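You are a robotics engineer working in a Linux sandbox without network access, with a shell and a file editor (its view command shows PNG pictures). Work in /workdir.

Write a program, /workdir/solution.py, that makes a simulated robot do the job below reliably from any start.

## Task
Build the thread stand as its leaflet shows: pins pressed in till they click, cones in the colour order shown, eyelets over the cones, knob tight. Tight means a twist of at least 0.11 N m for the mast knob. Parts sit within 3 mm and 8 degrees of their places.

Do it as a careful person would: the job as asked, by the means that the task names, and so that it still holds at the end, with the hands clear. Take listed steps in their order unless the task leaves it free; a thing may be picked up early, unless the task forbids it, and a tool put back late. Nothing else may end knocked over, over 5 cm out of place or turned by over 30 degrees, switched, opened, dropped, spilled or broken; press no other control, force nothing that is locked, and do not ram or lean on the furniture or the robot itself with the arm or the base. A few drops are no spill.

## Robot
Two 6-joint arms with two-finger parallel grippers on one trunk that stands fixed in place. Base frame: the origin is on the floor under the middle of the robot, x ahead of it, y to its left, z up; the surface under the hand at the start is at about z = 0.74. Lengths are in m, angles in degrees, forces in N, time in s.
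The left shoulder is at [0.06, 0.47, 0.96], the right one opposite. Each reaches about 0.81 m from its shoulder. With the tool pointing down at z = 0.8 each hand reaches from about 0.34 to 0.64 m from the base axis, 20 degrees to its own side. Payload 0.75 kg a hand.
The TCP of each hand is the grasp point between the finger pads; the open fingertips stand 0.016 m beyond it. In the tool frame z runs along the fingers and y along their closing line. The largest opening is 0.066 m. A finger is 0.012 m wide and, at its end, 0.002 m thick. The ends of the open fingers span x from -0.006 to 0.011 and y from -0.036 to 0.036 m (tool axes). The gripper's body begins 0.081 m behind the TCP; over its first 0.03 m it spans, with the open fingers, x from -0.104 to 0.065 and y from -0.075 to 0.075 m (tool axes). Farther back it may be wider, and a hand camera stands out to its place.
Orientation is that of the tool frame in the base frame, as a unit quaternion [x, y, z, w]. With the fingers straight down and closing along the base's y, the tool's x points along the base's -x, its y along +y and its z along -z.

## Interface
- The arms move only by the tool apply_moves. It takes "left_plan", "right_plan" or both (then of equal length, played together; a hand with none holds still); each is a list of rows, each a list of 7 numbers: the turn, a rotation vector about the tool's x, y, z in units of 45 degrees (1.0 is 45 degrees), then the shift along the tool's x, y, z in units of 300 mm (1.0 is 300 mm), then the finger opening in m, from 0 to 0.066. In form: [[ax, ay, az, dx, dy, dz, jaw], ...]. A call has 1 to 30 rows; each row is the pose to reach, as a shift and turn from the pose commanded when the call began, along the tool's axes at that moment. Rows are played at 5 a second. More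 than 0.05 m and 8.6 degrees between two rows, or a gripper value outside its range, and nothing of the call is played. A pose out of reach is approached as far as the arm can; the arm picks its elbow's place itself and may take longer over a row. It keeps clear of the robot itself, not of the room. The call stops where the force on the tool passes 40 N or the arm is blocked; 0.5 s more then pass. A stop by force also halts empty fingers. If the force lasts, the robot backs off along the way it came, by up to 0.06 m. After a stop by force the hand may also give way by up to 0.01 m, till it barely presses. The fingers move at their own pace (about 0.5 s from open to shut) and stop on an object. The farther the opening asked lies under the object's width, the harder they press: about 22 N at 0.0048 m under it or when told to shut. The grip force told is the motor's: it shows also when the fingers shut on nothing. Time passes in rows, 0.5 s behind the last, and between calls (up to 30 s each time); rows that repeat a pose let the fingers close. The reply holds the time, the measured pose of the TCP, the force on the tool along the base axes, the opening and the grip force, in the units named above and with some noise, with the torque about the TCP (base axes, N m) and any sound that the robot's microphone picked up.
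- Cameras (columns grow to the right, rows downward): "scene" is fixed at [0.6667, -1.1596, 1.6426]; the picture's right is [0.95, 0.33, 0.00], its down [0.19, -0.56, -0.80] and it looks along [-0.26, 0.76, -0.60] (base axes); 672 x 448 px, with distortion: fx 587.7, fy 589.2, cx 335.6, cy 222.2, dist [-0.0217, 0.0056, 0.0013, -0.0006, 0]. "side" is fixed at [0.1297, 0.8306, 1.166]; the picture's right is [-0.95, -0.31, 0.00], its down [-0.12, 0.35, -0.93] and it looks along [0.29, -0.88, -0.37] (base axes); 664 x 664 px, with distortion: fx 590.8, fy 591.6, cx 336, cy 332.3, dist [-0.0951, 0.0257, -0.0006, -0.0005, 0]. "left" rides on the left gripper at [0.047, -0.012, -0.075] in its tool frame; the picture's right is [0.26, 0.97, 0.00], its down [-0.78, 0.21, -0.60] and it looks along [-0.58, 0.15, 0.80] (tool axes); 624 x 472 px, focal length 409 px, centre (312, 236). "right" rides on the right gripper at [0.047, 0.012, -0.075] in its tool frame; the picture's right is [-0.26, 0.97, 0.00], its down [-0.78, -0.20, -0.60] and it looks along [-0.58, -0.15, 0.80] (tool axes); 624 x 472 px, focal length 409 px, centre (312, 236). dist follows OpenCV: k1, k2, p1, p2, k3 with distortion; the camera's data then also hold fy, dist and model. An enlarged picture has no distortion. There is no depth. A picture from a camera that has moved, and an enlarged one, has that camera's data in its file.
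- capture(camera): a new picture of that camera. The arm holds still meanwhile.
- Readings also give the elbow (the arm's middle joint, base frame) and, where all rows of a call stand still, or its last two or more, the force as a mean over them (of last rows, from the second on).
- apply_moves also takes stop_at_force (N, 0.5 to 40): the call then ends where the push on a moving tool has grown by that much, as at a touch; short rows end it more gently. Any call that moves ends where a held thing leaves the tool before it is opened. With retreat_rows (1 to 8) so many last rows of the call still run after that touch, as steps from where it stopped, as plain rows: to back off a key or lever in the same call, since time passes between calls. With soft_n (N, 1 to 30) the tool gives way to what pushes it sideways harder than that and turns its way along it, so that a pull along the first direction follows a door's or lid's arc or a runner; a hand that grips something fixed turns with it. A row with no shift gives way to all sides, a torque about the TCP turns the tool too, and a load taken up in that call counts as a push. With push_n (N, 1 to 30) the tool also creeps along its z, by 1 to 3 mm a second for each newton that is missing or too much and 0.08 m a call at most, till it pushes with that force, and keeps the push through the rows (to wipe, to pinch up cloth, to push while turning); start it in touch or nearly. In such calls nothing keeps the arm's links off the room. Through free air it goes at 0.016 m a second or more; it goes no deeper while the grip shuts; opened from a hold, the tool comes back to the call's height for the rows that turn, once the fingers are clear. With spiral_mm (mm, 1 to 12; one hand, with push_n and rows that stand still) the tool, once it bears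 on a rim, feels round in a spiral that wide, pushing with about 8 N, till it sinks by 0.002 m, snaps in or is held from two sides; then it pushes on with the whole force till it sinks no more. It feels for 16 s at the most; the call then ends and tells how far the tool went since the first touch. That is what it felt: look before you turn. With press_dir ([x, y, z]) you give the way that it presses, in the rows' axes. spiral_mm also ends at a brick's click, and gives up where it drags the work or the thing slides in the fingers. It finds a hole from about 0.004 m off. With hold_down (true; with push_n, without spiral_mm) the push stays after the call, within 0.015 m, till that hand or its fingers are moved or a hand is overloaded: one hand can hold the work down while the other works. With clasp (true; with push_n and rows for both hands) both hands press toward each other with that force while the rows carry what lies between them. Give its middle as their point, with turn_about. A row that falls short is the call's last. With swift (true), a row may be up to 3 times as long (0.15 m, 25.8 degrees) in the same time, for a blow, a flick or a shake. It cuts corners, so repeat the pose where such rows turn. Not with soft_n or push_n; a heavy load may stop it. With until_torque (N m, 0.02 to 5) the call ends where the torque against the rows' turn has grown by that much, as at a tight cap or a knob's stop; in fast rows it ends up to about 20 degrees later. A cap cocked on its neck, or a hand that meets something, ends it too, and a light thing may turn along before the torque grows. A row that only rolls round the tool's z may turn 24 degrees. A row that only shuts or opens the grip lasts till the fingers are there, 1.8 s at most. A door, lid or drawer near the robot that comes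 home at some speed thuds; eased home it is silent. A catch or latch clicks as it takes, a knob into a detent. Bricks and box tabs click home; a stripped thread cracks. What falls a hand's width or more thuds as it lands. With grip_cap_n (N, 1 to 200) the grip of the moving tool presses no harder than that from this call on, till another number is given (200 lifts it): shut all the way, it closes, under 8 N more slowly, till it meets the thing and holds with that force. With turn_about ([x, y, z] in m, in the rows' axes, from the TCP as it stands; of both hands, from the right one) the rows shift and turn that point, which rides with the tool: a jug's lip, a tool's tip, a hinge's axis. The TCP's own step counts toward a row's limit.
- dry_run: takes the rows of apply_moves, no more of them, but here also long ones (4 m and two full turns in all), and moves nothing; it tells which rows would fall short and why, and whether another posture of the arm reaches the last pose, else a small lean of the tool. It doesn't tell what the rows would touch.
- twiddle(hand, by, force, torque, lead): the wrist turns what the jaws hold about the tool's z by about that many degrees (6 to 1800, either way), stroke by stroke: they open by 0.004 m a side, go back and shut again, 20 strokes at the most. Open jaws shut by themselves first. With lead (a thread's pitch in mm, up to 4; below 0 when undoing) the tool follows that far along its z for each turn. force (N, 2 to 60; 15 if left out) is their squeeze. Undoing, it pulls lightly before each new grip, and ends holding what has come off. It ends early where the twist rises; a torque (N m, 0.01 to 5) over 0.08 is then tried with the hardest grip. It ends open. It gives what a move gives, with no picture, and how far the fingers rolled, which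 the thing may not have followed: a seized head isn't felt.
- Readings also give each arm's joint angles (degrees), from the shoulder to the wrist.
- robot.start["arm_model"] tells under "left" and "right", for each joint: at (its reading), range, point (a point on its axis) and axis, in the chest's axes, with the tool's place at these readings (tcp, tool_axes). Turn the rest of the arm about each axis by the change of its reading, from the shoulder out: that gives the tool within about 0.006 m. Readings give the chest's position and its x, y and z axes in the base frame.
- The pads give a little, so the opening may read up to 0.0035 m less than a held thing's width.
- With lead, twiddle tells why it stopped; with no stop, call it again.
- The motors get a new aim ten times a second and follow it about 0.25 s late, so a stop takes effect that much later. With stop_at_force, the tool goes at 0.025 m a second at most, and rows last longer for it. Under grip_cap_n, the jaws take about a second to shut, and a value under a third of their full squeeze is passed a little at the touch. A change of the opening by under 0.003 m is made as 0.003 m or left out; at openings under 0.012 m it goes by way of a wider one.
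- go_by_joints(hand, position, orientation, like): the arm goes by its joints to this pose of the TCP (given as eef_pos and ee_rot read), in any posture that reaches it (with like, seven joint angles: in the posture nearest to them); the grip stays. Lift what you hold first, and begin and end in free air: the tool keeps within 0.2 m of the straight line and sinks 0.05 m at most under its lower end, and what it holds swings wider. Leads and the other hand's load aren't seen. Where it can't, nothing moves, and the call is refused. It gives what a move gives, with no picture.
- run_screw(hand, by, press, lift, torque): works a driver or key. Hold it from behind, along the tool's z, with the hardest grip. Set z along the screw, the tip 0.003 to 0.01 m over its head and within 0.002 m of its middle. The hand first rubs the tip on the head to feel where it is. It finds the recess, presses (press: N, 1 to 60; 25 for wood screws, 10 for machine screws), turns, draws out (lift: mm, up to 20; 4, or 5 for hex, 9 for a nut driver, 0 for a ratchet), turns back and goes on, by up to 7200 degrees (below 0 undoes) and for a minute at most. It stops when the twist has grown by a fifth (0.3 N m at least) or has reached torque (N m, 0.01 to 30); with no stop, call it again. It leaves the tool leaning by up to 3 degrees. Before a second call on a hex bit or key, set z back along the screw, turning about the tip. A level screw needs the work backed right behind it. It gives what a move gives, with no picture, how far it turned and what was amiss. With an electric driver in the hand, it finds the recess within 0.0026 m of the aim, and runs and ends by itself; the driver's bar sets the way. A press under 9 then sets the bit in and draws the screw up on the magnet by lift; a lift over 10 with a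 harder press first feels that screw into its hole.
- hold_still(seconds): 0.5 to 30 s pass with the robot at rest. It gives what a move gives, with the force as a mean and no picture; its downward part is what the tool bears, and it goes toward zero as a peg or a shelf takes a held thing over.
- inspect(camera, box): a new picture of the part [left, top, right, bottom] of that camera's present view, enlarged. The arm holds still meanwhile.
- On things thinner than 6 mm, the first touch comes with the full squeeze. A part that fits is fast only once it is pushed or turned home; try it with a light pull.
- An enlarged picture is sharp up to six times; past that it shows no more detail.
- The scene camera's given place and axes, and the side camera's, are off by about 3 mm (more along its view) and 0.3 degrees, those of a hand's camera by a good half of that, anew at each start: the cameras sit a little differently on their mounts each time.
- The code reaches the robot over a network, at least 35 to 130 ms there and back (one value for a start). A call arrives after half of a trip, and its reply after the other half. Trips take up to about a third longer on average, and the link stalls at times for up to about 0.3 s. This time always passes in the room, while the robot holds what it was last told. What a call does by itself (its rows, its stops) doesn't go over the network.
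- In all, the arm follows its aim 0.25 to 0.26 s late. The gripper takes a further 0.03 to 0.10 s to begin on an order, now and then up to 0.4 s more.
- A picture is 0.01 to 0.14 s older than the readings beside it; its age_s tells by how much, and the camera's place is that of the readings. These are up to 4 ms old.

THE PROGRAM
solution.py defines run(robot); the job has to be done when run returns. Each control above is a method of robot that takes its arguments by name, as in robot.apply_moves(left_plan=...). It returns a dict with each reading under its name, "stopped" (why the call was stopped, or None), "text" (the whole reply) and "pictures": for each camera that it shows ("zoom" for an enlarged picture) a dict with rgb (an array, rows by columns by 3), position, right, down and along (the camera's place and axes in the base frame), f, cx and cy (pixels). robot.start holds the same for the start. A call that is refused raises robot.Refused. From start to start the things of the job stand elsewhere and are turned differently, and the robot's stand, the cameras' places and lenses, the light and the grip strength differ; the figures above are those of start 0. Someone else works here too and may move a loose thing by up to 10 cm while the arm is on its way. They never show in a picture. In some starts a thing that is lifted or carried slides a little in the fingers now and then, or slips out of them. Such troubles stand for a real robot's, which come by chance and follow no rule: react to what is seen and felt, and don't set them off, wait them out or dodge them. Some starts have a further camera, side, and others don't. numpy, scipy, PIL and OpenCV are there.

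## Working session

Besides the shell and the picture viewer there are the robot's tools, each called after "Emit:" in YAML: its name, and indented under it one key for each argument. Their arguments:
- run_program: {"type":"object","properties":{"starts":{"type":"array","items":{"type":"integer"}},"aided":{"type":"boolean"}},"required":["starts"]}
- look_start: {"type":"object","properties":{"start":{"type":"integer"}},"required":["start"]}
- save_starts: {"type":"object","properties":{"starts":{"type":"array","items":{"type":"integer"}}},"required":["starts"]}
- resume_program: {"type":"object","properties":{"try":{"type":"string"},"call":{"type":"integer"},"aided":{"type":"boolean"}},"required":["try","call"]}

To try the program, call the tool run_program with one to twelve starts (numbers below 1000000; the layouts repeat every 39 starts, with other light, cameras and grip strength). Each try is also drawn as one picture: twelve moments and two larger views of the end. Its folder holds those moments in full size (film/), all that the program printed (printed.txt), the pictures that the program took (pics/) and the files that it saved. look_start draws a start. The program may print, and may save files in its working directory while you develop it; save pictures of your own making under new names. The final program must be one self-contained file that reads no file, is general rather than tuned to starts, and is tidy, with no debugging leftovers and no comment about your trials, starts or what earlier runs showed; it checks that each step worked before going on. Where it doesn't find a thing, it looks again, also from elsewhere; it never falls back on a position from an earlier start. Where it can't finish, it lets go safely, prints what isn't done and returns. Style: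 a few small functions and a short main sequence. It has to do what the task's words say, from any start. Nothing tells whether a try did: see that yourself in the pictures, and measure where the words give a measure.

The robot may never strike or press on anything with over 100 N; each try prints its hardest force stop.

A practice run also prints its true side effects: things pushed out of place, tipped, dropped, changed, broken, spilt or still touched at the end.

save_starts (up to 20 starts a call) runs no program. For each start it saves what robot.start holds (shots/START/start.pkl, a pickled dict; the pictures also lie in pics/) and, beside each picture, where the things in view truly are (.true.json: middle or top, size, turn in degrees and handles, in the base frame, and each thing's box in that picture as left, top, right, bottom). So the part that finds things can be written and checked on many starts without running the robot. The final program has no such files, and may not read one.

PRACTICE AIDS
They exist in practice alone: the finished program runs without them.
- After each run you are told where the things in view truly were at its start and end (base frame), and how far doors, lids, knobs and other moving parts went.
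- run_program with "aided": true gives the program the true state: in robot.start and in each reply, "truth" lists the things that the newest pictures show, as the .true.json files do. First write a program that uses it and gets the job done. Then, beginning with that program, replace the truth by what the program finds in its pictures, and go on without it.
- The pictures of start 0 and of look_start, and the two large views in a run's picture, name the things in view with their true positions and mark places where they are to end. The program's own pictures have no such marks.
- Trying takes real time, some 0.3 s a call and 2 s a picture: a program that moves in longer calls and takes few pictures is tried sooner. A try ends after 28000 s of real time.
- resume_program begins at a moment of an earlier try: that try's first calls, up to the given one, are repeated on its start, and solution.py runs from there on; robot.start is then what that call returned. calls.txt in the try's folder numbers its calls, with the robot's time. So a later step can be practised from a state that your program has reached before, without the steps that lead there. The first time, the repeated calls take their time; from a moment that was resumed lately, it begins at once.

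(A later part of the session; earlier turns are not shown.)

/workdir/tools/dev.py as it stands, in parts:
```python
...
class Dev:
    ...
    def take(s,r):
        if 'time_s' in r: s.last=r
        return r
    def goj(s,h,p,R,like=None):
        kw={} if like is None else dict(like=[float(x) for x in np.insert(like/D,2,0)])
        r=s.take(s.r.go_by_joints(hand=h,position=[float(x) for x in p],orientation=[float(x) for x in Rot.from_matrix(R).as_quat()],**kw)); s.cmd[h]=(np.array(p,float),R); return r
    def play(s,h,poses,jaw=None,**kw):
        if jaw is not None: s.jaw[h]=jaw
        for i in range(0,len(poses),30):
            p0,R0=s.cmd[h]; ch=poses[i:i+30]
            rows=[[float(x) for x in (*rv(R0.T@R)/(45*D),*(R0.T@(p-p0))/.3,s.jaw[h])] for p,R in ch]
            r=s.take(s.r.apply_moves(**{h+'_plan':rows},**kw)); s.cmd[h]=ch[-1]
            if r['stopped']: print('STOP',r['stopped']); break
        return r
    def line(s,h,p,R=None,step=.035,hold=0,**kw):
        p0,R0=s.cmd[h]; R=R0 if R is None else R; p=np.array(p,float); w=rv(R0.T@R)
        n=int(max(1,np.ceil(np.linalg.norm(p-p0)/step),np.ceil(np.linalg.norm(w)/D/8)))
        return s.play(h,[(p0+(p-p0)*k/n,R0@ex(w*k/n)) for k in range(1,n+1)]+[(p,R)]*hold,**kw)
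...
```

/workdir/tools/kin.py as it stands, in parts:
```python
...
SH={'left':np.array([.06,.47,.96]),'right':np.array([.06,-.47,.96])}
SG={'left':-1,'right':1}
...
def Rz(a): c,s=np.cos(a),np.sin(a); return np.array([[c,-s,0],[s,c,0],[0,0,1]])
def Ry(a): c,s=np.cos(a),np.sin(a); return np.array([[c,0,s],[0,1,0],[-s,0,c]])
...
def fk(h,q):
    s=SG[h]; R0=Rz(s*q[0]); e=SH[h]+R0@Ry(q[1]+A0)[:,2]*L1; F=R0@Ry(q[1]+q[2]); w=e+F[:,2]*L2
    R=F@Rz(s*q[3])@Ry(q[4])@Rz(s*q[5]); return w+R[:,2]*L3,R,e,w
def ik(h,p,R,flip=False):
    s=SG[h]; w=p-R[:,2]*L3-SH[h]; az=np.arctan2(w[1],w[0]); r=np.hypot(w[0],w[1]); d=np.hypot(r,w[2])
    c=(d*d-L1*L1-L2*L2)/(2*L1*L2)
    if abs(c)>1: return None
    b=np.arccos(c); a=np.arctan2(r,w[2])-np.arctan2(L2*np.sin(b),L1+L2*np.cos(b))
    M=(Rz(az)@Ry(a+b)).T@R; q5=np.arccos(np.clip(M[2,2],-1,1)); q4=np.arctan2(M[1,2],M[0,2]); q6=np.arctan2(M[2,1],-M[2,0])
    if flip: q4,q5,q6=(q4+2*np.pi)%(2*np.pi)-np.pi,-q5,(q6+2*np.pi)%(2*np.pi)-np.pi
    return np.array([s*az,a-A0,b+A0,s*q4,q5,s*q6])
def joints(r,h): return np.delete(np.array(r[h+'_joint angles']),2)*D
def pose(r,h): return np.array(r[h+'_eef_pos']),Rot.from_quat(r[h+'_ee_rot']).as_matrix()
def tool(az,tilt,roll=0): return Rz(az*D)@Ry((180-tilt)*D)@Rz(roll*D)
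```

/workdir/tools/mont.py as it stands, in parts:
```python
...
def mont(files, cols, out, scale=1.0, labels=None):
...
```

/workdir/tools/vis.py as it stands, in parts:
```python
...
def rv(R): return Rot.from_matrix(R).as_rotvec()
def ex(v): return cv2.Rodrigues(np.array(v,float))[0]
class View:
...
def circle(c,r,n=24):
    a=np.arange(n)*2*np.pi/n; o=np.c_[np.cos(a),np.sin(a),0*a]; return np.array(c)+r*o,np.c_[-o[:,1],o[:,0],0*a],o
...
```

```bash
cd /workdir; cat > tools/an3.py <<'E'
import sys,pickle; sys.path.insert(0,'/workdir/tools')
from vis import *
from scipy.optimize import least_squares
np.set_printoptions(precision=2,suppress=True,linewidth=170)
def axes(h,q):
    s=SG[h]; R0=Rz(s*q[0]); p,R,e,w=fk(h,q); F=R0@Ry(q[1]+q[2]); G=F@Rz(s*q[3])
    return np.array([[0,0,s],R0[:,1],R0[:,1],s*F[:,2],G[:,1],s*R[:,2]]),np.array([SH[h],SH[h],e,w,w,w])
def gtorque(h,q):
    p,R,e,w=fk(h,q); A,Pt=axes(h,q); S=SH[h]; f=(w-e)/.3
    M=[(1,.79,S+(e-S)*.75),(2,.32,e+f*.106),(3,.41,e+f*.251),(4,.115,w+R[:,2]*.047),(5,.25,w+R[:,2]*.11),(5,.42,w+R@[-.034,0,.094]),(5,.07,w+R[:,2]*.15)]
    return np.array([sum(np.cross(c-Pt[j],[0,0,-9.81*m])@A[j] for k,m,c in M if k>=j) for j in range(6)])
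if __name__=='__main__':
  out=pickle.load(open('view/cal.pkl','rb')); h='left'
  def model(z,e,mode):
    p,R=pose(e['read'],h); q=joints(e['read'],h); v=View(e['pic']); t=gtorque(h,q)
    dq=z[:6]*D+(z[6:12]*D*t if mode>0 else 0)+(z[21:27]*D*np.tanh(t/.03) if mode>1 else 0)
    p0,R0=fk(h,q)[:2]; p1,R1=fk(h,q+dq)[:2]; dR=R1@R0.T
    pc=p1+dR@(v.p-p0)+R1@z[12:15]*1e-3; Rc=dR@v.R@ex(z[15:18]*D)
    c=np.array([.5,.08,0]); Rp=Rz(z[20]*D); return Rp@(pc-c)+c+np.r_[z[18:20]*1e-3,0],Rp@Rc
  for mode in(0,1,2):
    def res(z,show=False):
        r=[]
        for e,x,cov,p,R in out:
            pc,Rc=model(z,e,mode); d=np.r_[p-pc,rv(R@Rc.T)]
            if show: print(e['tag'],d[:3]*1000,d[3:]/D,gtorque(h,joints(e['read'],h)))
            r.append(np.linalg.solve(np.linalg.cholesky(cov*.1+np.diag([.0002]*3+[.05*D]*3)**2),d))
        return np.r_[np.concatenate(r),z/np.r_[[3]*6,[2]*6,[2]*3,[.2]*3,5,5,.5,[1]*6]]
    s=least_squares(res,np.zeros(27)); z=s.x; print('mode',mode,'cost',s.cost,'off',z[:6],'flex',z[6:12],'mount',z[12:18],'plate',z[18:21],'play',z[21:])
    if mode: res(z,True)
E
python3 tools/an3.py
```

```text
mode 0 cost 40.284853304910165 off [-0.48  0.47  0.04 -0.08  1.    1.59] flex [-0.  0.  0. -0.  0.  0.] mount [ 0.54 -0.24 -1.55 -0.15 -0.06 -0.06] plate [ 6.9  -3.81 -0.17] play [0. 0. 0. 0. 0. 0.]
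mode 1 cost 36.00115004078044 off [-0.49  0.46 -0.55 -0.08  0.98  1.56] flex [-0.   -0.01  0.16  0.11  0.31  0.23] mount [ 0.46 -0.24 -1.02 -0.14 -0.04 -0.04] plate [ 6.84 -3.94 -0.15] play [0. 0. 0. 0. 0. 0.]
0 [-0.38  0.02  0.03] [ 0.04 -0.05 -0.02] [ 0.    8.37  3.86  0.09  0.09 -0.  ]
1 [ 0.01 -0.1  -0.14] [-0.02 -0.02  0.01] [ 0.    8.01  3.71  0.01  0.11 -0.  ]
2 [ 0.28 -0.12 -0.25] [ 0.02 -0.06  0.01] [ 0.    8.41  3.75  0.05  0.25 -0.  ]
3 [ 0.19 -0.    0.1 ] [0.07 0.01 0.03] [ 0.    8.62  3.88  0.03  0.25 -0.  ]
4 [-0.44  0.24  0.02] [-0.08 -0.11 -0.02] [ 0.    8.26  3.79  0.06  0.09 -0.  ]
5 [-0.61  0.31 -0.63] [-0.1  -0.24 -0.05] [ 0.    7.7   3.7   0.11  0.06 -0.  ]
6 [-0.35 -0.06  0.1 ] [-0.07 -0.09 -0.04] [0.   8.23 3.82 0.13 0.18 0.03]
7 [ 0.09 -0.15  0.29] [-0.02  0.03 -0.  ] [0.   8.45 3.82 0.1  0.17 0.03]
8 [ 0.41 -0.12  0.14] [ 0.01  0.09 -0.  ] [0.   8.51 3.83 0.03 0.2  0.01]
9 [-0.01  0.11 -0.09] [-0.   -0.03  0.03] [0.   8.69 3.85 0.05 0.34 0.02]
10 [-0.11  0.09 -0.53] [-0.04 -0.08  0.01] [0.   8.31 3.73 0.03 0.51 0.03]
11 [-0.14 -0.07  0.07] [-0.03 -0.   -0.  ] [0.   8.05 3.93 0.03 0.32 0.02]
12 [-1.4  -0.71 -0.17] [ 0.15 -0.2  -0.03] [0.   7.15 3.73 0.03 0.06 0.01]
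13 [ 0.18  0.   -0.06] [ 0.05 -0.02 -0.03] [ 0.    8.36  3.82  0.09  0.08 -0.  ]
14 [ 0.28 -0.13  1.04] [ 0.18  0.19 -0.03] [ 0.    9.32  4.   -0.1   0.2  -0.02]
15 [ 0.22  0.12 -0.28] [-0.01  0.02 -0.  ] [ 0.    8.7   3.87 -0.12  0.23 -0.04]
16 [-0.14  0.08  0.08] [0.02 0.01 0.  ] [ 0.    8.78  3.94 -0.08  0.3  -0.04]
17 [ 0.15  0.15 -0.07] [-0.01  0.    0.02] [ 0.    8.55  3.83 -0.04  0.32 -0.02]
18 [-0.16 -0.02  0.01] [ 0.04  0.   -0.01] [ 0.    8.42  3.78  0.09  0.06 -0.  ]
mode 2 cost 35.82367607134724 off [-0.49  0.43 -0.54 -0.08  1.24  1.55] flex [ 0.   -0.01  0.17  0.24  0.33 -0.24] mount [ 0.46 -0.24 -1.04 -0.14 -0.04 -0.04] plate [ 6.83 -3.94 -0.15] play [ 0.    0.05 -0.06 -0.02 -0.26  0.02]
0 [-0.38  0.02  0.03] [ 0.04 -0.05 -0.02] [ 0.    8.37  3.86  0.09  0.09 -0.  ]
1 [ 0.   -0.1  -0.15] [-0.02 -0.02  0.01] [ 0.    8.01  3.71  0.01  0.11 -0.  ]
2 [ 0.27 -0.13 -0.25] [ 0.02 -0.06  0.01] [ 0.    8.41  3.75  0.05  0.25 -0.  ]
3 [ 0.19 -0.01  0.1 ] [0.07 0.01 0.03] [ 0.    8.62  3.88  0.03  0.25 -0.  ]
4 [-0.44  0.24  0.02] [-0.08 -0.1  -0.02] [ 0.    8.26  3.79  0.06  0.09 -0.  ]
5 [-0.6   0.31 -0.64] [-0.1  -0.24 -0.04] [ 0.    7.7   3.7   0.11  0.06 -0.  ]
6 [-0.35 -0.04  0.1 ] [-0.06 -0.1  -0.04] [0.   8.23 3.82 0.13 0.18 0.03]
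7 [ 0.09 -0.14  0.28] [-0.02  0.04 -0.01] [0.   8.45 3.82 0.1  0.17 0.03]
8 [ 0.4  -0.12  0.13] [ 0.01  0.1  -0.  ] [0.   8.51 3.83 0.03 0.2  0.01]
9 [-0.01  0.1  -0.09] [-0.   -0.03  0.03] [0.   8.69 3.85 0.05 0.34 0.02]
10 [-0.1   0.08 -0.53] [-0.04 -0.08  0.01] [0.   8.31 3.73 0.03 0.51 0.03]
11 [-0.14 -0.08  0.08] [-0.04 -0.   -0.01] [0.   8.05 3.93 0.03 0.32 0.02]
12 [-1.4  -0.72 -0.17] [ 0.15 -0.2  -0.03] [0.   7.15 3.73 0.03 0.06 0.01]
13 [ 0.19  0.01 -0.06] [ 0.05 -0.02 -0.03] [ 0.    8.36  3.82  0.09  0.08 -0.  ]
14 [ 0.29 -0.13  1.05] [ 0.18  0.19 -0.02] [ 0.    9.32  4.   -0.1   0.2  -0.02]
15 [ 0.22  0.12 -0.28] [-0.01  0.02 -0.  ] [ 0.    8.7   3.87 -0.12  0.23 -0.04]
16 [-0.13  0.09  0.08] [ 0.02  0.01 -0.  ] [ 0.    8.78  3.94 -0.08  0.3  -0.04]
17 [ 0.16  0.16 -0.07] [-0.   -0.    0.02] [ 0.    8.55  3.83 -0.04  0.32 -0.02]
18 [-0.15 -0.03  0.  ] [ 0.04 -0.   -0.01] [ 0.    8.42  3.78  0.09  0.06 -0.  ]
```

```bash
cd /workdir; cat > solution.py <<'E'
import sys
sys.path.insert(0,'/workdir/tools')
from dev import *
def run(robot):
    d=Dev(robot); rec=[]
    def go(h,q,hold=0,tag=''):
        r=d.play(h,[fk(h,q)[:2]]*(1+hold)); note(h,q,tag)
    def note(h,q,tag):
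        r=d.last; p,R=pose(r,h); qr=joints(r,h)
        rec.append((h,tag,r['time_s'],q.copy(),qr,p,R,r[h+'_contact_force'],r[h+'_moment']))
        print(h,tag,r['time_s'],'cmd',(q/D).round(2),'err',((qr-q)/D).round(2),r[h+'_contact_force'])
    try:
        d.goj('right',[.3,-.4,1.1],tool(0,0))
        for h,az in(('left',-35),('right',35)):
            p=SH[h]+[.5*np.cos(az*D),.5*np.sin(az*D),.03]
            d.goj(h,p,tool(az,10)); q=ik(h,p,tool(az,10)); note(h,q,'goj')
            for k in range(4): go(h,q,4,'wait')
            for sgn in(1,-1,-1,1):
                for k in range(5):
                    q=q+sgn*.4*D; go(h,q,0,'step')
                go(h,q,0,'wait'); go(h,q,4,'wait')
            for sgn in(1,-1):
                q=q+sgn*np.array([3,1.5,1.5,2,2,2])*D; go(h,q,0,'big')
                for k in range(3): go(h,q,0,'wait')
            d.goj(h,SH[h]+[.3,0,.1],tool(0,0))
    finally: pickle.dump(rec,open('rec.pkl','wb'))
E
```

```text
(no output)
```

Emit:
run_program:
  starts: [4]
  aided: true

```text
start 4: the program ran to its end; ended at 86 s after 85 calls; force stops 0; side effects: none; picture: runs/006_start4/film.png
truly, at the start (base frame, m): felt pad middle [0.394, -0.128, 0.744], turned -2.0 degrees; cone holder middle [0.357, -0.364, 0.759], turned 176.0 degrees; overlock cone middle [0.57, 0.494, 0.795], turned 160.0 degrees; felt pad middle [0.486, -0.156, 0.744], turned -103.0 degrees; cone holder middle [0.499, -0.321, 0.759], turned -17.0 degrees; overlock cone middle [0.479, 0.507, 0.795], turned 115.0 degrees; felt pad middle [0.341, 0.017, 0.744], turned 157.0 degrees; cone holder middle [0.448, -0.397, 0.759], turned -106.0 degrees; overlock cone middle [0.584, 0.396, 0.795], turned -32.0 degrees; felt pad middle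 [0.343, -0.264, 0.744], turned -21.0 degrees; cone holder middle [0.318, -0.132, 0.759], turned 64.0 degrees; overlock cone middle [0.488, 0.326, 0.795], turned 96.0 degrees; mast middle [0.584, -0.34, 0.856], turned -90.0 degrees; guide bar middle [0.357, 0.411, 0.746], turned -81.0 degrees; wound bobbin middle [0.371, 0.159, 0.745], turned 111.0 degrees; spool pin middle [0.585, -0.14, 0.795], turned -90.0 degrees
truly, at the end (base frame, m): felt pad middle [0.394, -0.128, 0.744], turned -2.0 degrees; cone holder middle [0.357, -0.364, 0.759], turned 176.0 degrees; overlock cone middle [0.57, 0.494, 0.795], turned 160.0 degrees; felt pad middle [0.486, -0.156, 0.744], turned -103.0 degrees; cone holder middle [0.499, -0.321, 0.759], turned -17.0 degrees; overlock cone middle [0.479, 0.507, 0.795], turned 115.0 degrees; felt pad middle [0.341, 0.017, 0.744], turned 157.0 degrees; cone holder middle [0.448, -0.397, 0.759], turned -106.0 degrees; overlock cone middle [0.584, 0.396, 0.795], turned -32.0 degrees; felt pad middle [0.343, -0.264, 0.744], turned -21.0 degrees; cone holder middle [0.318, -0.132, 0.759], turned 64.0 degrees; overlock cone middle [0.488, 0.326, 0.795], turned 96.0 degrees; mast middle [0.584, -0.34, 0.856], turned -90.0 degrees; guide bar middle [0.357, 0.411, 0.746], turned -81.0 degrees; wound bobbin middle [0.371, 0.159, 0.745], turned 111.0 degrees; spool pin middle [0.585, -0.14, 0.795], turned -90.0 degrees
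 73.54 -0.4  73.95 -0.4 ] err [0.3  1.89 0.96 0.1  0.45 0.4 ] [0.1, -0.1, -2.2]
right step 66.2 cmd [34.2  20.91 73.14 -0.8  73.55 -0.8 ] err [ 0.3   1.79  1.16 -0.1   0.25  0.6 ] [-1.6, -0.4, -3.0]
right step 67.0 cmd [33.8  20.51 72.74 -1.2  73.15 -1.2 ] err [ 0.2   2.09  0.76 -0.    0.55  0.1 ] [-0.2, -0.8, -1.9]
right step 67.8 cmd [33.4  20.11 72.34 -1.6  72.75 -1.6 ] err [0.2  2.09 0.26 0.2  0.85 0.2 ] [0.0, 0.5, -2.2]
right step 68.7 cmd [33.   19.71 71.94 -2.   72.35 -2.  ] err [0.1  2.09 0.46 0.3  0.65 0.2 ] [1.2, 2.1, -1.7]
right wait 69.5 cmd [33.   19.71 71.94 -2.   72.35 -2.  ] err [0.1  1.99 0.46 0.2  0.55 0.2 ] [2.1, 0.1, -2.0]
right wait 71.1 cmd [33.   19.71 71.94 -2.   72.35 -2.  ] err [0.1  1.89 0.36 0.2  0.55 0.1 ] [1.4, 1.9, -2.0]
right step 71.9 cmd [33.4  20.11 72.34 -1.6  72.75 -1.6 ] err [-0.3   1.49 -0.04 -0.2   0.15 -0.2 ] [5.2, 2.9, 0.9]
right step 72.7 cmd [33.8  20.51 72.74 -1.2  73.15 -1.2 ] err [-0.2   1.09 -0.34 -0.3   0.25 -0.2 ] [3.5, 1.2, 1.4]
right step 73.5 cmd [34.2  20.91 73.14 -0.8  73.55 -0.8 ] err [-0.4   0.69 -0.24 -0.2   0.15 -0.5 ] [0.3, 0.2, 1.2]
right step 74.3 cmd [34.6  21.31 73.54 -0.4  73.95 -0.4 ] err [-0.4   0.69 -0.34 -0.2   0.25 -0.6 ] [1.7, 0.2, 1.7]
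right step 75.2 cmd [35.   21.71 73.94  0.   74.35 -0.  ] err [-0.5   0.69 -0.44 -0.2   0.35 -0.8 ] [0.7, 0.0, 2.2]
right wait 76.0 cmd [35.   21.71 73.94  0.   74.35 -0.  ] err [-0.4   0.79 -0.44 -0.2   0.35 -0.7 ] [1.7, -0.4, 1.5]
right wait 77.6 cmd [35.   21.71 73.94  0.   74.35 -0.  ] err [-0.4   0.79 -0.44 -0.2   0.35 -0.7 ] [1.3, 0.8, 1.6]
right big 78.4 cmd [38.   23.21 75.44  2.   76.35  2.  ] err [ 0.2   0.69 -0.44 -0.3   0.15 -0.2 ] [0.9, 0.6, 2.1]
right wait 79.2 cmd [38.   23.21 75.44  2.   76.35  2.  ] err [ 0.3   0.79 -0.44 -0.2   0.35 -0.2 ] [0.5, -0.5, 2.6]
right wait 80.0 cmd [38.   23.21 75.44  2.   76.35  2.  ] err [ 0.3   0.79 -0.44 -0.2   0.35 -0.2 ] [0.0, 0.2, 2.5]
right wait 80.8 cmd [38.   23.21 75.44  2.   76.35  2.  ] err [ 0.3   0.79 -0.34 -0.2   0.35 -0.2 ] [0.6, 0.8, 1.2]
right big 81.8 cmd [35.   21.71 73.94  0.   74.35  0.  ] err [0.2  2.29 0.76 0.2  0.15 0.4 ] [0.5, 0.6, -2.8]
right wait 82.6 cmd [35.   21.71 73.94  0.   74.35  0.  ] err [ 0.2   2.19  0.76  0.1  -0.05  0.4 ] [0.3, 0.0, -2.6]
right wait 83.4 cmd [35.   21.71 73.94  0.   74.35  0.  ] err [ 0.2   2.19  0.66  0.1  -0.05  0.4 ] [1.8, 0.8, -2.4]
right wait 84.2 cmd [35.   21.71 73.94  0.   74.35  0.  ] err [ 0.2   2.19  0.66  0.1  -0.05  0.4 ] [1.4, 0.3, -2.5]
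```

```bash
cd /workdir; cat $(ls -d runs/* | tail -1)/printed.txt | sed 's/  */ /g' | awk 'NR<=41 || NR<0'; 
```

```text
left goj 3.0 cmd [35. 21.71 73.94 0. 74.35 -0. ] err [ 0.2 2.19 -0.44 -0.1 0.55 0.5 ] [7.2, -5.5, 0.8]
left wait 4.6 cmd [35. 21.71 73.94 0. 74.35 -0. ] err [ 0.2 2.09 -0.34 -0.1 0.55 0.4 ] [7.0, -4.1, -0.3]
left wait 6.2 cmd [35. 21.71 73.94 0. 74.35 -0. ] err [ 0.2 2.09 -0.24 -0.1 0.55 0.4 ] [5.9, -5.0, 0.3]
left wait 7.8 cmd [35. 21.71 73.94 0. 74.35 -0. ] err [ 0.2 1.99 -0.24 -0.1 0.55 0.4 ] [5.7, -4.8, 0.7]
left wait 9.4 cmd [35. 21.71 73.94 0. 74.35 -0. ] err [ 0.2 1.99 -0.24 -0.1 0.55 0.4 ] [4.4, -4.7, 0.4]
left step 10.2 cmd [35.4 22.11 74.34 0.4 74.75 0.4 ] err [-0.2 1.59 0.16 -0.2 -0.15 0. ] [6.6, -3.7, 1.2]
left step 11.0 cmd [35.8 22.51 74.74 0.8 75.15 0.8 ] err [-0.3 1.19 -0.14 -0.1 0.25 -0.3 ] [1.5, 0.2, 1.5]
left step 11.8 cmd [36.2 22.91 75.14 1.2 75.55 1.2 ] err [-0.5 0.79 0.26 -0.1 -0.25 -0.5 ] [3.0, -2.1, 2.1]
left step 12.7 cmd [36.6 23.31 75.54 1.6 75.95 1.6 ] err [-0.4 0.39 -0.04 -0.2 0.05 -0.5 ] [1.1, -1.3, 1.6]
left step 13.5 cmd [37. 23.71 75.94 2. 76.35 2. ] err [-0.2 0.79 -0.34 -0.2 0.35 -0.5 ] [0.0, 0.2, 1.0]
left wait 14.3 cmd [37. 23.71 75.94 2. 76.35 2. ] err [-0.2 0.79 -0.34 -0.1 0.35 -0.5 ] [-1.1, 1.7, 0.9]
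left wait 15.9 cmd [37. 23.71 75.94 2. 76.35 2. ] err [-0.2 0.89 -0.34 -0.1 0.35 -0.5 ] [-0.6, 0.8, 1.4]
left step 16.7 cmd [36.6 23.31 75.54 1.6 75.95 1.6 ] err [ 0.2 1.29 0.06 0.1 0.15 -0.1 ] [0.8, -1.6, 0.3]
left step 17.6 cmd [36.2 22.91 75.14 1.2 75.55 1.2 ] err [ 0.4 1.69 0.36 -0. 0.55 0.3 ] [-1.9, 0.7, -1.4]
left step 18.4 cmd [35.8 22.51 74.74 0.8 75.15 0.8 ] err [0.1 1.99 0.66 0.2 0.35 0.1 ] [-1.3, 1.1, -3.8]
left step 19.3 cmd [35.4 22.11 74.34 0.4 74.75 0.4 ] err [0.3 2.09 0.86 0.1 0.25 0.4 ] [0.3, -0.7, -4.1]
left step 20.1 cmd [35. 21.71 73.94 0. 74.35 0. ] err [ 0.2 2.29 0.36 -0. 0.65 0.5 ] [-0.3, 0.0, -2.8]
left wait 20.9 cmd [35. 21.71 73.94 0. 74.35 0. ] err [ 0.2 2.29 0.26 -0. 0.65 0.4 ] [-1.5, -0.5, -3.7]
left wait 22.5 cmd [35. 21.71 73.94 0. 74.35 0. ] err [ 0.2 2.29 0.16 -0. 0.65 0.4 ] [-0.6, -0.5, -2.4]
left step 23.3 cmd [34.6 21.31 73.54 -0.4 73.95 -0.4 ] err [0.4 2.19 0.46 0.1 0.55 0.2 ] [0.6, -1.5, -2.4]
left step 24.1 cmd [34.2 20.91 73.14 -0.8 73.55 -0.8 ] err [0.2 1.79 0.86 0.2 0.25 0.2 ] [0.4, -0.8, -1.8]
left step 24.9 cmd [33.8 20.51 72.74 -1.2 73.15 -1.2 ] err [0.3 1.79 0.96 0.2 0.35 0.3 ] [-0.2, -0.9, -3.2]
left step 25.8 cmd [33.4 20.11 72.34 -1.6 72.75 -1.6 ] err [ 0.4 1.99 0.96 -0.1 0.25 0.6 ] [0.1, 0.1, -2.3]
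left step 26.6 cmd [33. 19.71 71.94 -2. 72.35 -2. ] err [0.3 1.89 0.86 0.1 0.55 0.5 ] [-1.2, -0.7, -3.0]
left wait 27.4 cmd [33. 19.71 71.94 -2. 72.35 -2. ] err [ 0.3 1.89 0.86 -0. 0.55 0.5 ] [-1.0, -0.8, -3.0]
left wait 29.0 cmd [33. 19.71 71.94 -2. 72.35 -2. ] err [ 0.3 1.89 0.76 -0. 0.55 0.5 ] [0.7, -0.9, -2.4]
left step 29.8 cmd [33.4 20.11 72.34 -1.6 72.75 -1.6 ] err [-0.1 1.49 0.36 -0.2 0.05 0.1 ] [5.2, -2.7, 0.9]
left step 30.6 cmd [33.8 20.51 72.74 -1.2 73.15 -1.2 ] err [-0.2 1.09 0.16 -0.1 -0.05 -0.1 ] [2.8, -2.1, 1.7]
left step 31.4 cmd [34.2 20.91 73.14 -0.8 73.55 -0.8 ] err [-0.4 0.69 0.16 -0.1 0.25 -0.4 ] [0.0, 1.6, 0.8]
left step 32.2 cmd [34.6 21.31 73.54 -0.4 73.95 -0.4 ] err [-0.3 0.39 0.16 -0.2 -0.05 -0.3 ] [0.8, -0.6, 2.9]
left step 33.0 cmd [35. 21.71 73.94 0. 74.35 -0. ] err [-0.3 0.49 0.06 -0.1 0.25 -0.4 ] [1.6, 0.0, 1.6]
left wait 33.9 cmd [35. 21.71 73.94 0. 74.35 -0. ] err [-0.3 0.49 0.06 -0.1 0.25 -0.4 ] [0.2, 0.4, 1.5]
left wait 35.5 cmd [35. 21.71 73.94 0. 74.35 -0. ] err [-0.3 0.49 0.06 -0.1 0.25 -0.4 ] [-0.4, -0.5, 2.0]
left big 36.3 cmd [38. 23.21 75.44 2. 76.35 2. ] err [-0.2 0.69 -0.24 -0.2 -0.05 -0.6 ] [0.0, -0.4, 2.1]
left wait 37.1 cmd [38. 23.21 75.44 2. 76.35 2. ] err [-0.2 0.69 -0.14 -0.2 -0.05 -0.6 ] [0.7, -0.9, 1.1]
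left wait 37.9 cmd [38. 23.21 75.44 2. 76.35 2. ] err [-0.2 0.69 -0.14 -0.2 -0.05 -0.6 ] [0.0, -0.5, 1.8]
left wait 38.7 cmd [38. 23.21 75.44 2. 76.35 2. ] err [-0.2 0.69 -0.04 -0.1 -0.05 -0.6 ] [0.9, -0.4, 2.4]
left big 39.5 cmd [35. 21.71 73.94 0. 74.35 0. ] err [0.1 2.19 0.96 0.2 0.05 0.2 ] [0.0, 0.3, -2.4]
left wait 40.4 cmd [35. 21.71 73.94 0. 74.35 0. ] err [0.1 2.19 0.86 0.2 0.05 0.2 ] [-0.6, 0.3, -2.3]
left wait 41.2 cmd [35. 21.71 73.94 0. 74.35 0. ] err [0.1 2.09 0.86 0.2 0.05 0.2 ] [-0.5, -0.2, -2.2]
left wait 42.0 cmd [35. 21.71 73.94 0. 74.35 0. ] err [0.1 2.09 0.86 0.2 0.05 0.2 ] [0.6, 0.0, -2.7]
```

```bash
cd /workdir; cat > tools/plot.py <<'E'
import cv2, numpy as np
def panel(series,w=420,h=260,title='',lines=False):
    im=np.full((h,w,3),255,np.uint8); X=np.concatenate([np.asarray(s[0],float) for s in series]); Y=np.concatenate([np.asarray(s[1],float) for s in series])
    x0,x1,y0,y1=X.min(),X.max()+1e-9,Y.min(),Y.max()+1e-9
    P=lambda x,y:(int(45+(x-x0)/(x1-x0)*(w-55)),int(h-20-(y-y0)/(y1-y0)*(h-40)))
    if y0<0<y1: cv2.line(im,P(x0,0),P(x1,0),(200,200,200))
    for k,(x,y) in enumerate(series):
        c=[(255,0,0),(0,0,255),(0,160,0),(0,0,0),(200,0,200),(0,160,255)][k%6]
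        for a,b in zip(x,y): cv2.circle(im,P(a,b),2,c,-1)
        if lines: cv2.polylines(im,[np.array([P(a,b) for a,b in zip(x,y)])],False,c,1,cv2.LINE_AA)
    for t,p in((f'{y1:.3g}',(0,25)),(f'{y0:.3g}',(0,h-20)),(f'{x0:.4g}',(40,h-4)),(f'{x1:.4g}',(w-45,h-4)),(title,(120,12))): cv2.putText(im,t,p,0,.4,(0,0,0),1,cv2.LINE_AA)
    return im
E
python3 - <<'E'
import sys,pickle; sys.path.insert(0,'tools')
from an3 import *; from plot import *; from mont import mont
rec=pickle.load(open('runs/006_start4/rec.pkl','rb')); ims=[]; ims2=[]
for j in range(6):
    ser=[];ser2=[]
    for h in('left','right'):
        E=[];T=[];C=[];Q=[]
        for hh,tag,t,q,qr,p,R,F,M in rec:
            if hh!=h: continue
            A,P=axes(h,qr); tau=np.array([(np.cross(p-P[k],F)+M)@A[k] for k in range(6)]); E.append((qr-q)[j]/D); T.append(tau[j]); C.append(q[j]/D); Q.append(qr[j]/D)
        ser.append((E,T)); ser2.append((C,Q)); a=np.polyfit(E,T,1); print(h,j,'kp',(a[0]/D).round(1),'zero at',(-a[1]/a[0]).round(2),'scatter deg',(np.std(np.array(T)-np.polyval(a,E))/a[0]).round(3))
    ims.append(panel(ser,title=f'tau vs err {j}')); ims2.append(panel(ser2,title=f'q vs cmd {j}',lines=True))
mont(ims+ims2,3,'view/a.png')
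E
```

```text
left 0 kp 27.6 zero at -0.13 scatter deg 0.548
right 0 kp 18.1 zero at 0.1 scatter deg 0.861
left 1 kp 76.2 zero at 1.3 scatter deg 0.426
right 1 kp 65.8 zero at 1.01 scatter deg 0.535
left 2 kp 105.4 zero at 0.37 scatter deg 0.412
right 2 kp 96.5 zero at 0.25 scatter deg 0.32
left 3 kp 33.9 zero at -0.1 scatter deg 0.24
right 3 kp 25.4 zero at 0.01 scatter deg 0.28
left 4 kp 4.7 zero at 3.61 scatter deg 7.178
right 4 kp 4.2 zero at -0.52 scatter deg 7.872
left 5 kp 8.8 zero at -0.07 scatter deg 0.24
right 5 kp 8.8 zero at 0.02 scatter deg 0.291
```

View /workdir/view/a.png

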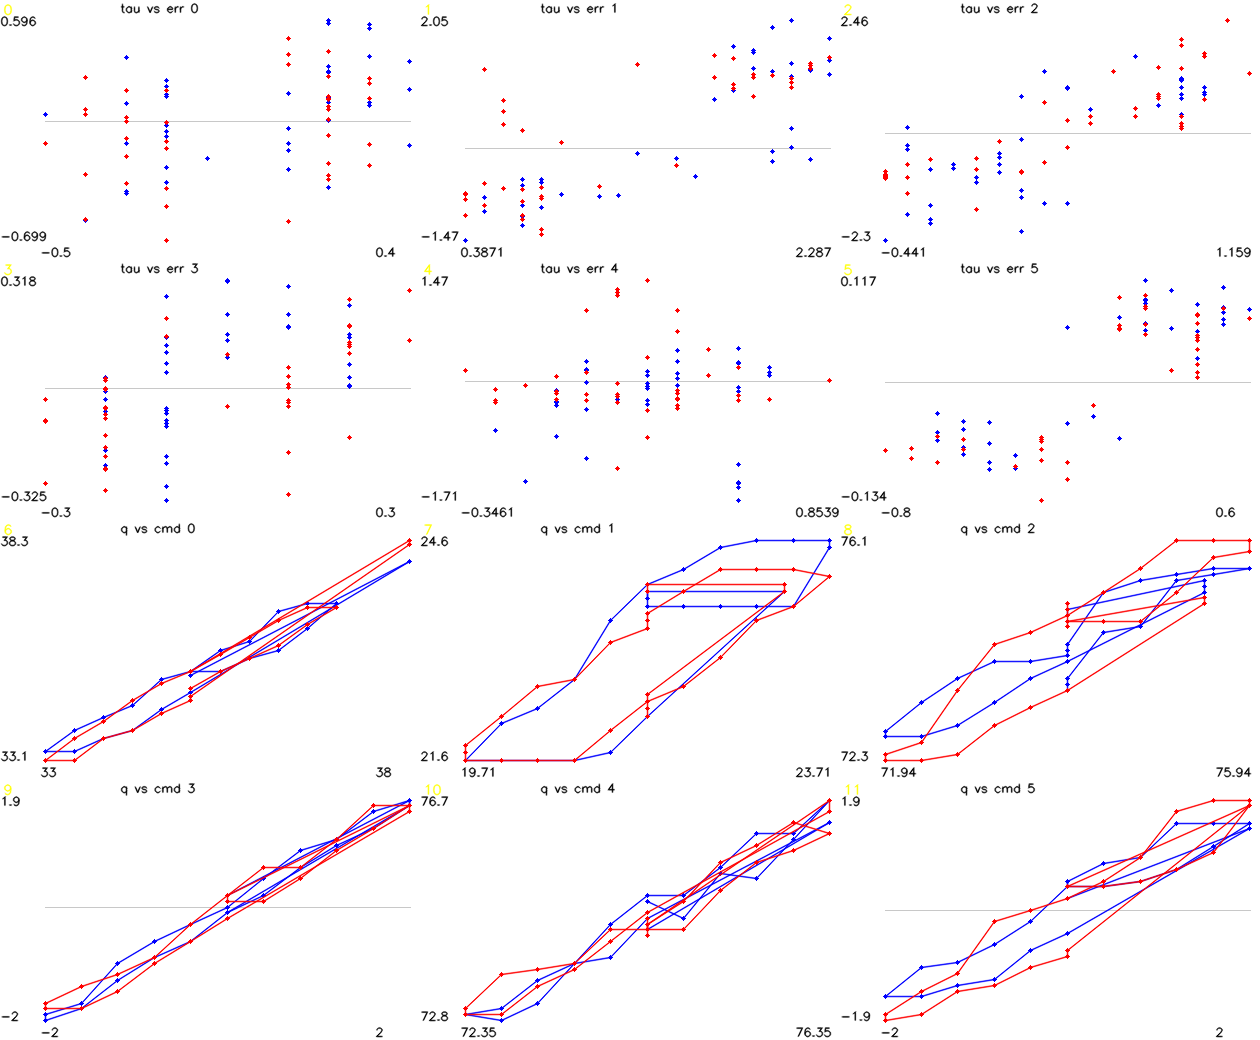

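```bash
cd /workdir; cat > solution.py <<'E'
import sys
sys.path.insert(0,'/workdir/tools')
from dev import *
def run(robot):
    d=Dev(robot); rec=[]; Q={}
    def both(T,tag):
        kw={}
        for h in T:
            p0,R0=d.cmd[h]; p,R=T[h]; kw[h+'_plan']=[[float(x) for x in (*rv(R0.T@R)/(45*D),*(R0.T@(p-p0))/.3,.066)]]; d.cmd[h]=T[h]
        r=d.take(robot.apply_moves(**kw))
        for h in T: rec.append((h,tag,r['time_s'],ik(h,*T[h]),joints(r,h),*pose(r,h),r[h+'_contact_force'],r[h+'_moment'],T[h]))
    try:
        for h,az in(('left',-15),('right',15)):
            p=SH[h]+[.45*np.cos(az*D),.45*np.sin(az*D),.08]
            d.goj(h,p,tool(az,10)); Q[h]=ik(h,p,tool(az,10))
        for k in range(50):
            s=1 if k<30 else -1
            Q['left'][0]+=s*.07*D; Q['right'][5]+=s*.15*D; both({h:fk(h,Q[h])[:2] for h in Q},'a')
        for k in range(50):
            s=1 if k<30 else -1
            Q['left'][4]+=s*.1*D; p,R=d.cmd['right']; both({'left':fk('left',Q['left'])[:2],'right':(p-[0,0,.001*s],R)},'b')
    finally: pickle.dump(rec,open('rec.pkl','wb'))
E
```

```text
(no output)
```

Emit:
run_program:
  starts: [4]
  aided: true

```text
start 4: the program ran to its end; ended at 85 s after 102 calls; force stops 0; side effects: none; picture: runs/007_start4/film.png
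truly, at the start (base frame, m): felt pad middle [0.394, -0.128, 0.744], turned -2.0 degrees; cone holder middle [0.357, -0.364, 0.759], turned 176.0 degrees; overlock cone middle [0.57, 0.494, 0.795], turned 160.0 degrees; felt pad middle [0.486, -0.156, 0.744], turned -103.0 degrees; cone holder middle [0.499, -0.321, 0.759], turned -17.0 degrees; overlock cone middle [0.479, 0.507, 0.795], turned 115.0 degrees; felt pad middle [0.341, 0.017, 0.744], turned 157.0 degrees; cone holder middle [0.448, -0.397, 0.759], turned -106.0 degrees; overlock cone middle [0.584, 0.396, 0.795], turned -32.0 degrees; felt pad middle [0.343, -0.264, 0.744], turned -21.0 degrees; cone holder middle [0.318, -0.132, 0.759], turned 64.0 degrees; overlock cone middle [0.488, 0.326, 0.795], turned 96.0 degrees; mast middle [0.584, -0.34, 0.856], turned -90.0 degrees; guide bar middle [0.357, 0.411, 0.746], turned -81.0 degrees; wound bobbin middle [0.371, 0.159, 0.745], turned 111.0 degrees; spool pin middle [0.585, -0.14, 0.795], turned -90.0 degrees
truly, at the end (base frame, m): felt pad middle [0.394, -0.128, 0.744], turned -2.0 degrees; cone holder middle [0.357, -0.364, 0.759], turned 176.0 degrees; overlock cone middle [0.57, 0.494, 0.795], turned 160.0 degrees; felt pad middle [0.486, -0.156, 0.744], turned -103.0 degrees; cone holder middle [0.499, -0.321, 0.759], turned -17.0 degrees; overlock cone middle [0.479, 0.507, 0.795], turned 115.0 degrees; felt pad middle [0.341, 0.017, 0.744], turned 157.0 degrees; cone holder middle [0.448, -0.397, 0.759], turned -106.0 degrees; overlock cone middle [0.584, 0.396, 0.795], turned -32.0 degrees; felt pad middle [0.343, -0.264, 0.744], turned -21.0 degrees; cone holder middle [0.318, -0.132, 0.759], turned 64.0 degrees; overlock cone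 middle [0.488, 0.326, 0.795], turned 96.0 degrees; mast middle [0.584, -0.34, 0.856], turned -90.0 degrees; guide bar middle [0.357, 0.411, 0.746], turned -81.0 degrees; wound bobbin middle [0.371, 0.159, 0.745], turned 111.0 degrees; spool pin middle [0.585, -0.14, 0.795], turned -90.0 degrees
```

```bash
cd /workdir; python3 - <<'E'
import sys,pickle,glob; sys.path.insert(0,'tools')
from an3 import *; from plot import *; from mont import mont
rec=pickle.load(open(sorted(glob.glob('runs/*/rec.pkl'))[-1],'rb')); ims=[]
for h,tag in(('left','a'),('right','a'),('left','b'),('right','b')):
    L=[r for r in rec if r[0]==h and r[1]==tag]; k=np.arange(len(L)); C=np.array([r[3] for r in L])/D; Q=np.array([ik(h,r[5],r[6]) for r in L])/D; Q2=np.array([r[4] for r in L])/D
    ims.append(panel([(k,C[:,j]-C[0,j]) for j in range(6)],title=h+tag+' cmd',lines=True,w=560))
    ims.append(panel([(k,Q2[:,j]-C[0,j]) for j in range(6)],title=h+tag+' joints',lines=True,w=560))
    P=np.array([r[5]-r[9][0] for r in L])*1000
    ims.append(panel([(k,P[:,j]) for j in range(3)],title=h+tag+' pos err',lines=True,w=560))
mont(ims,3,'view/a.png')
E
```

```text
(no output)
```

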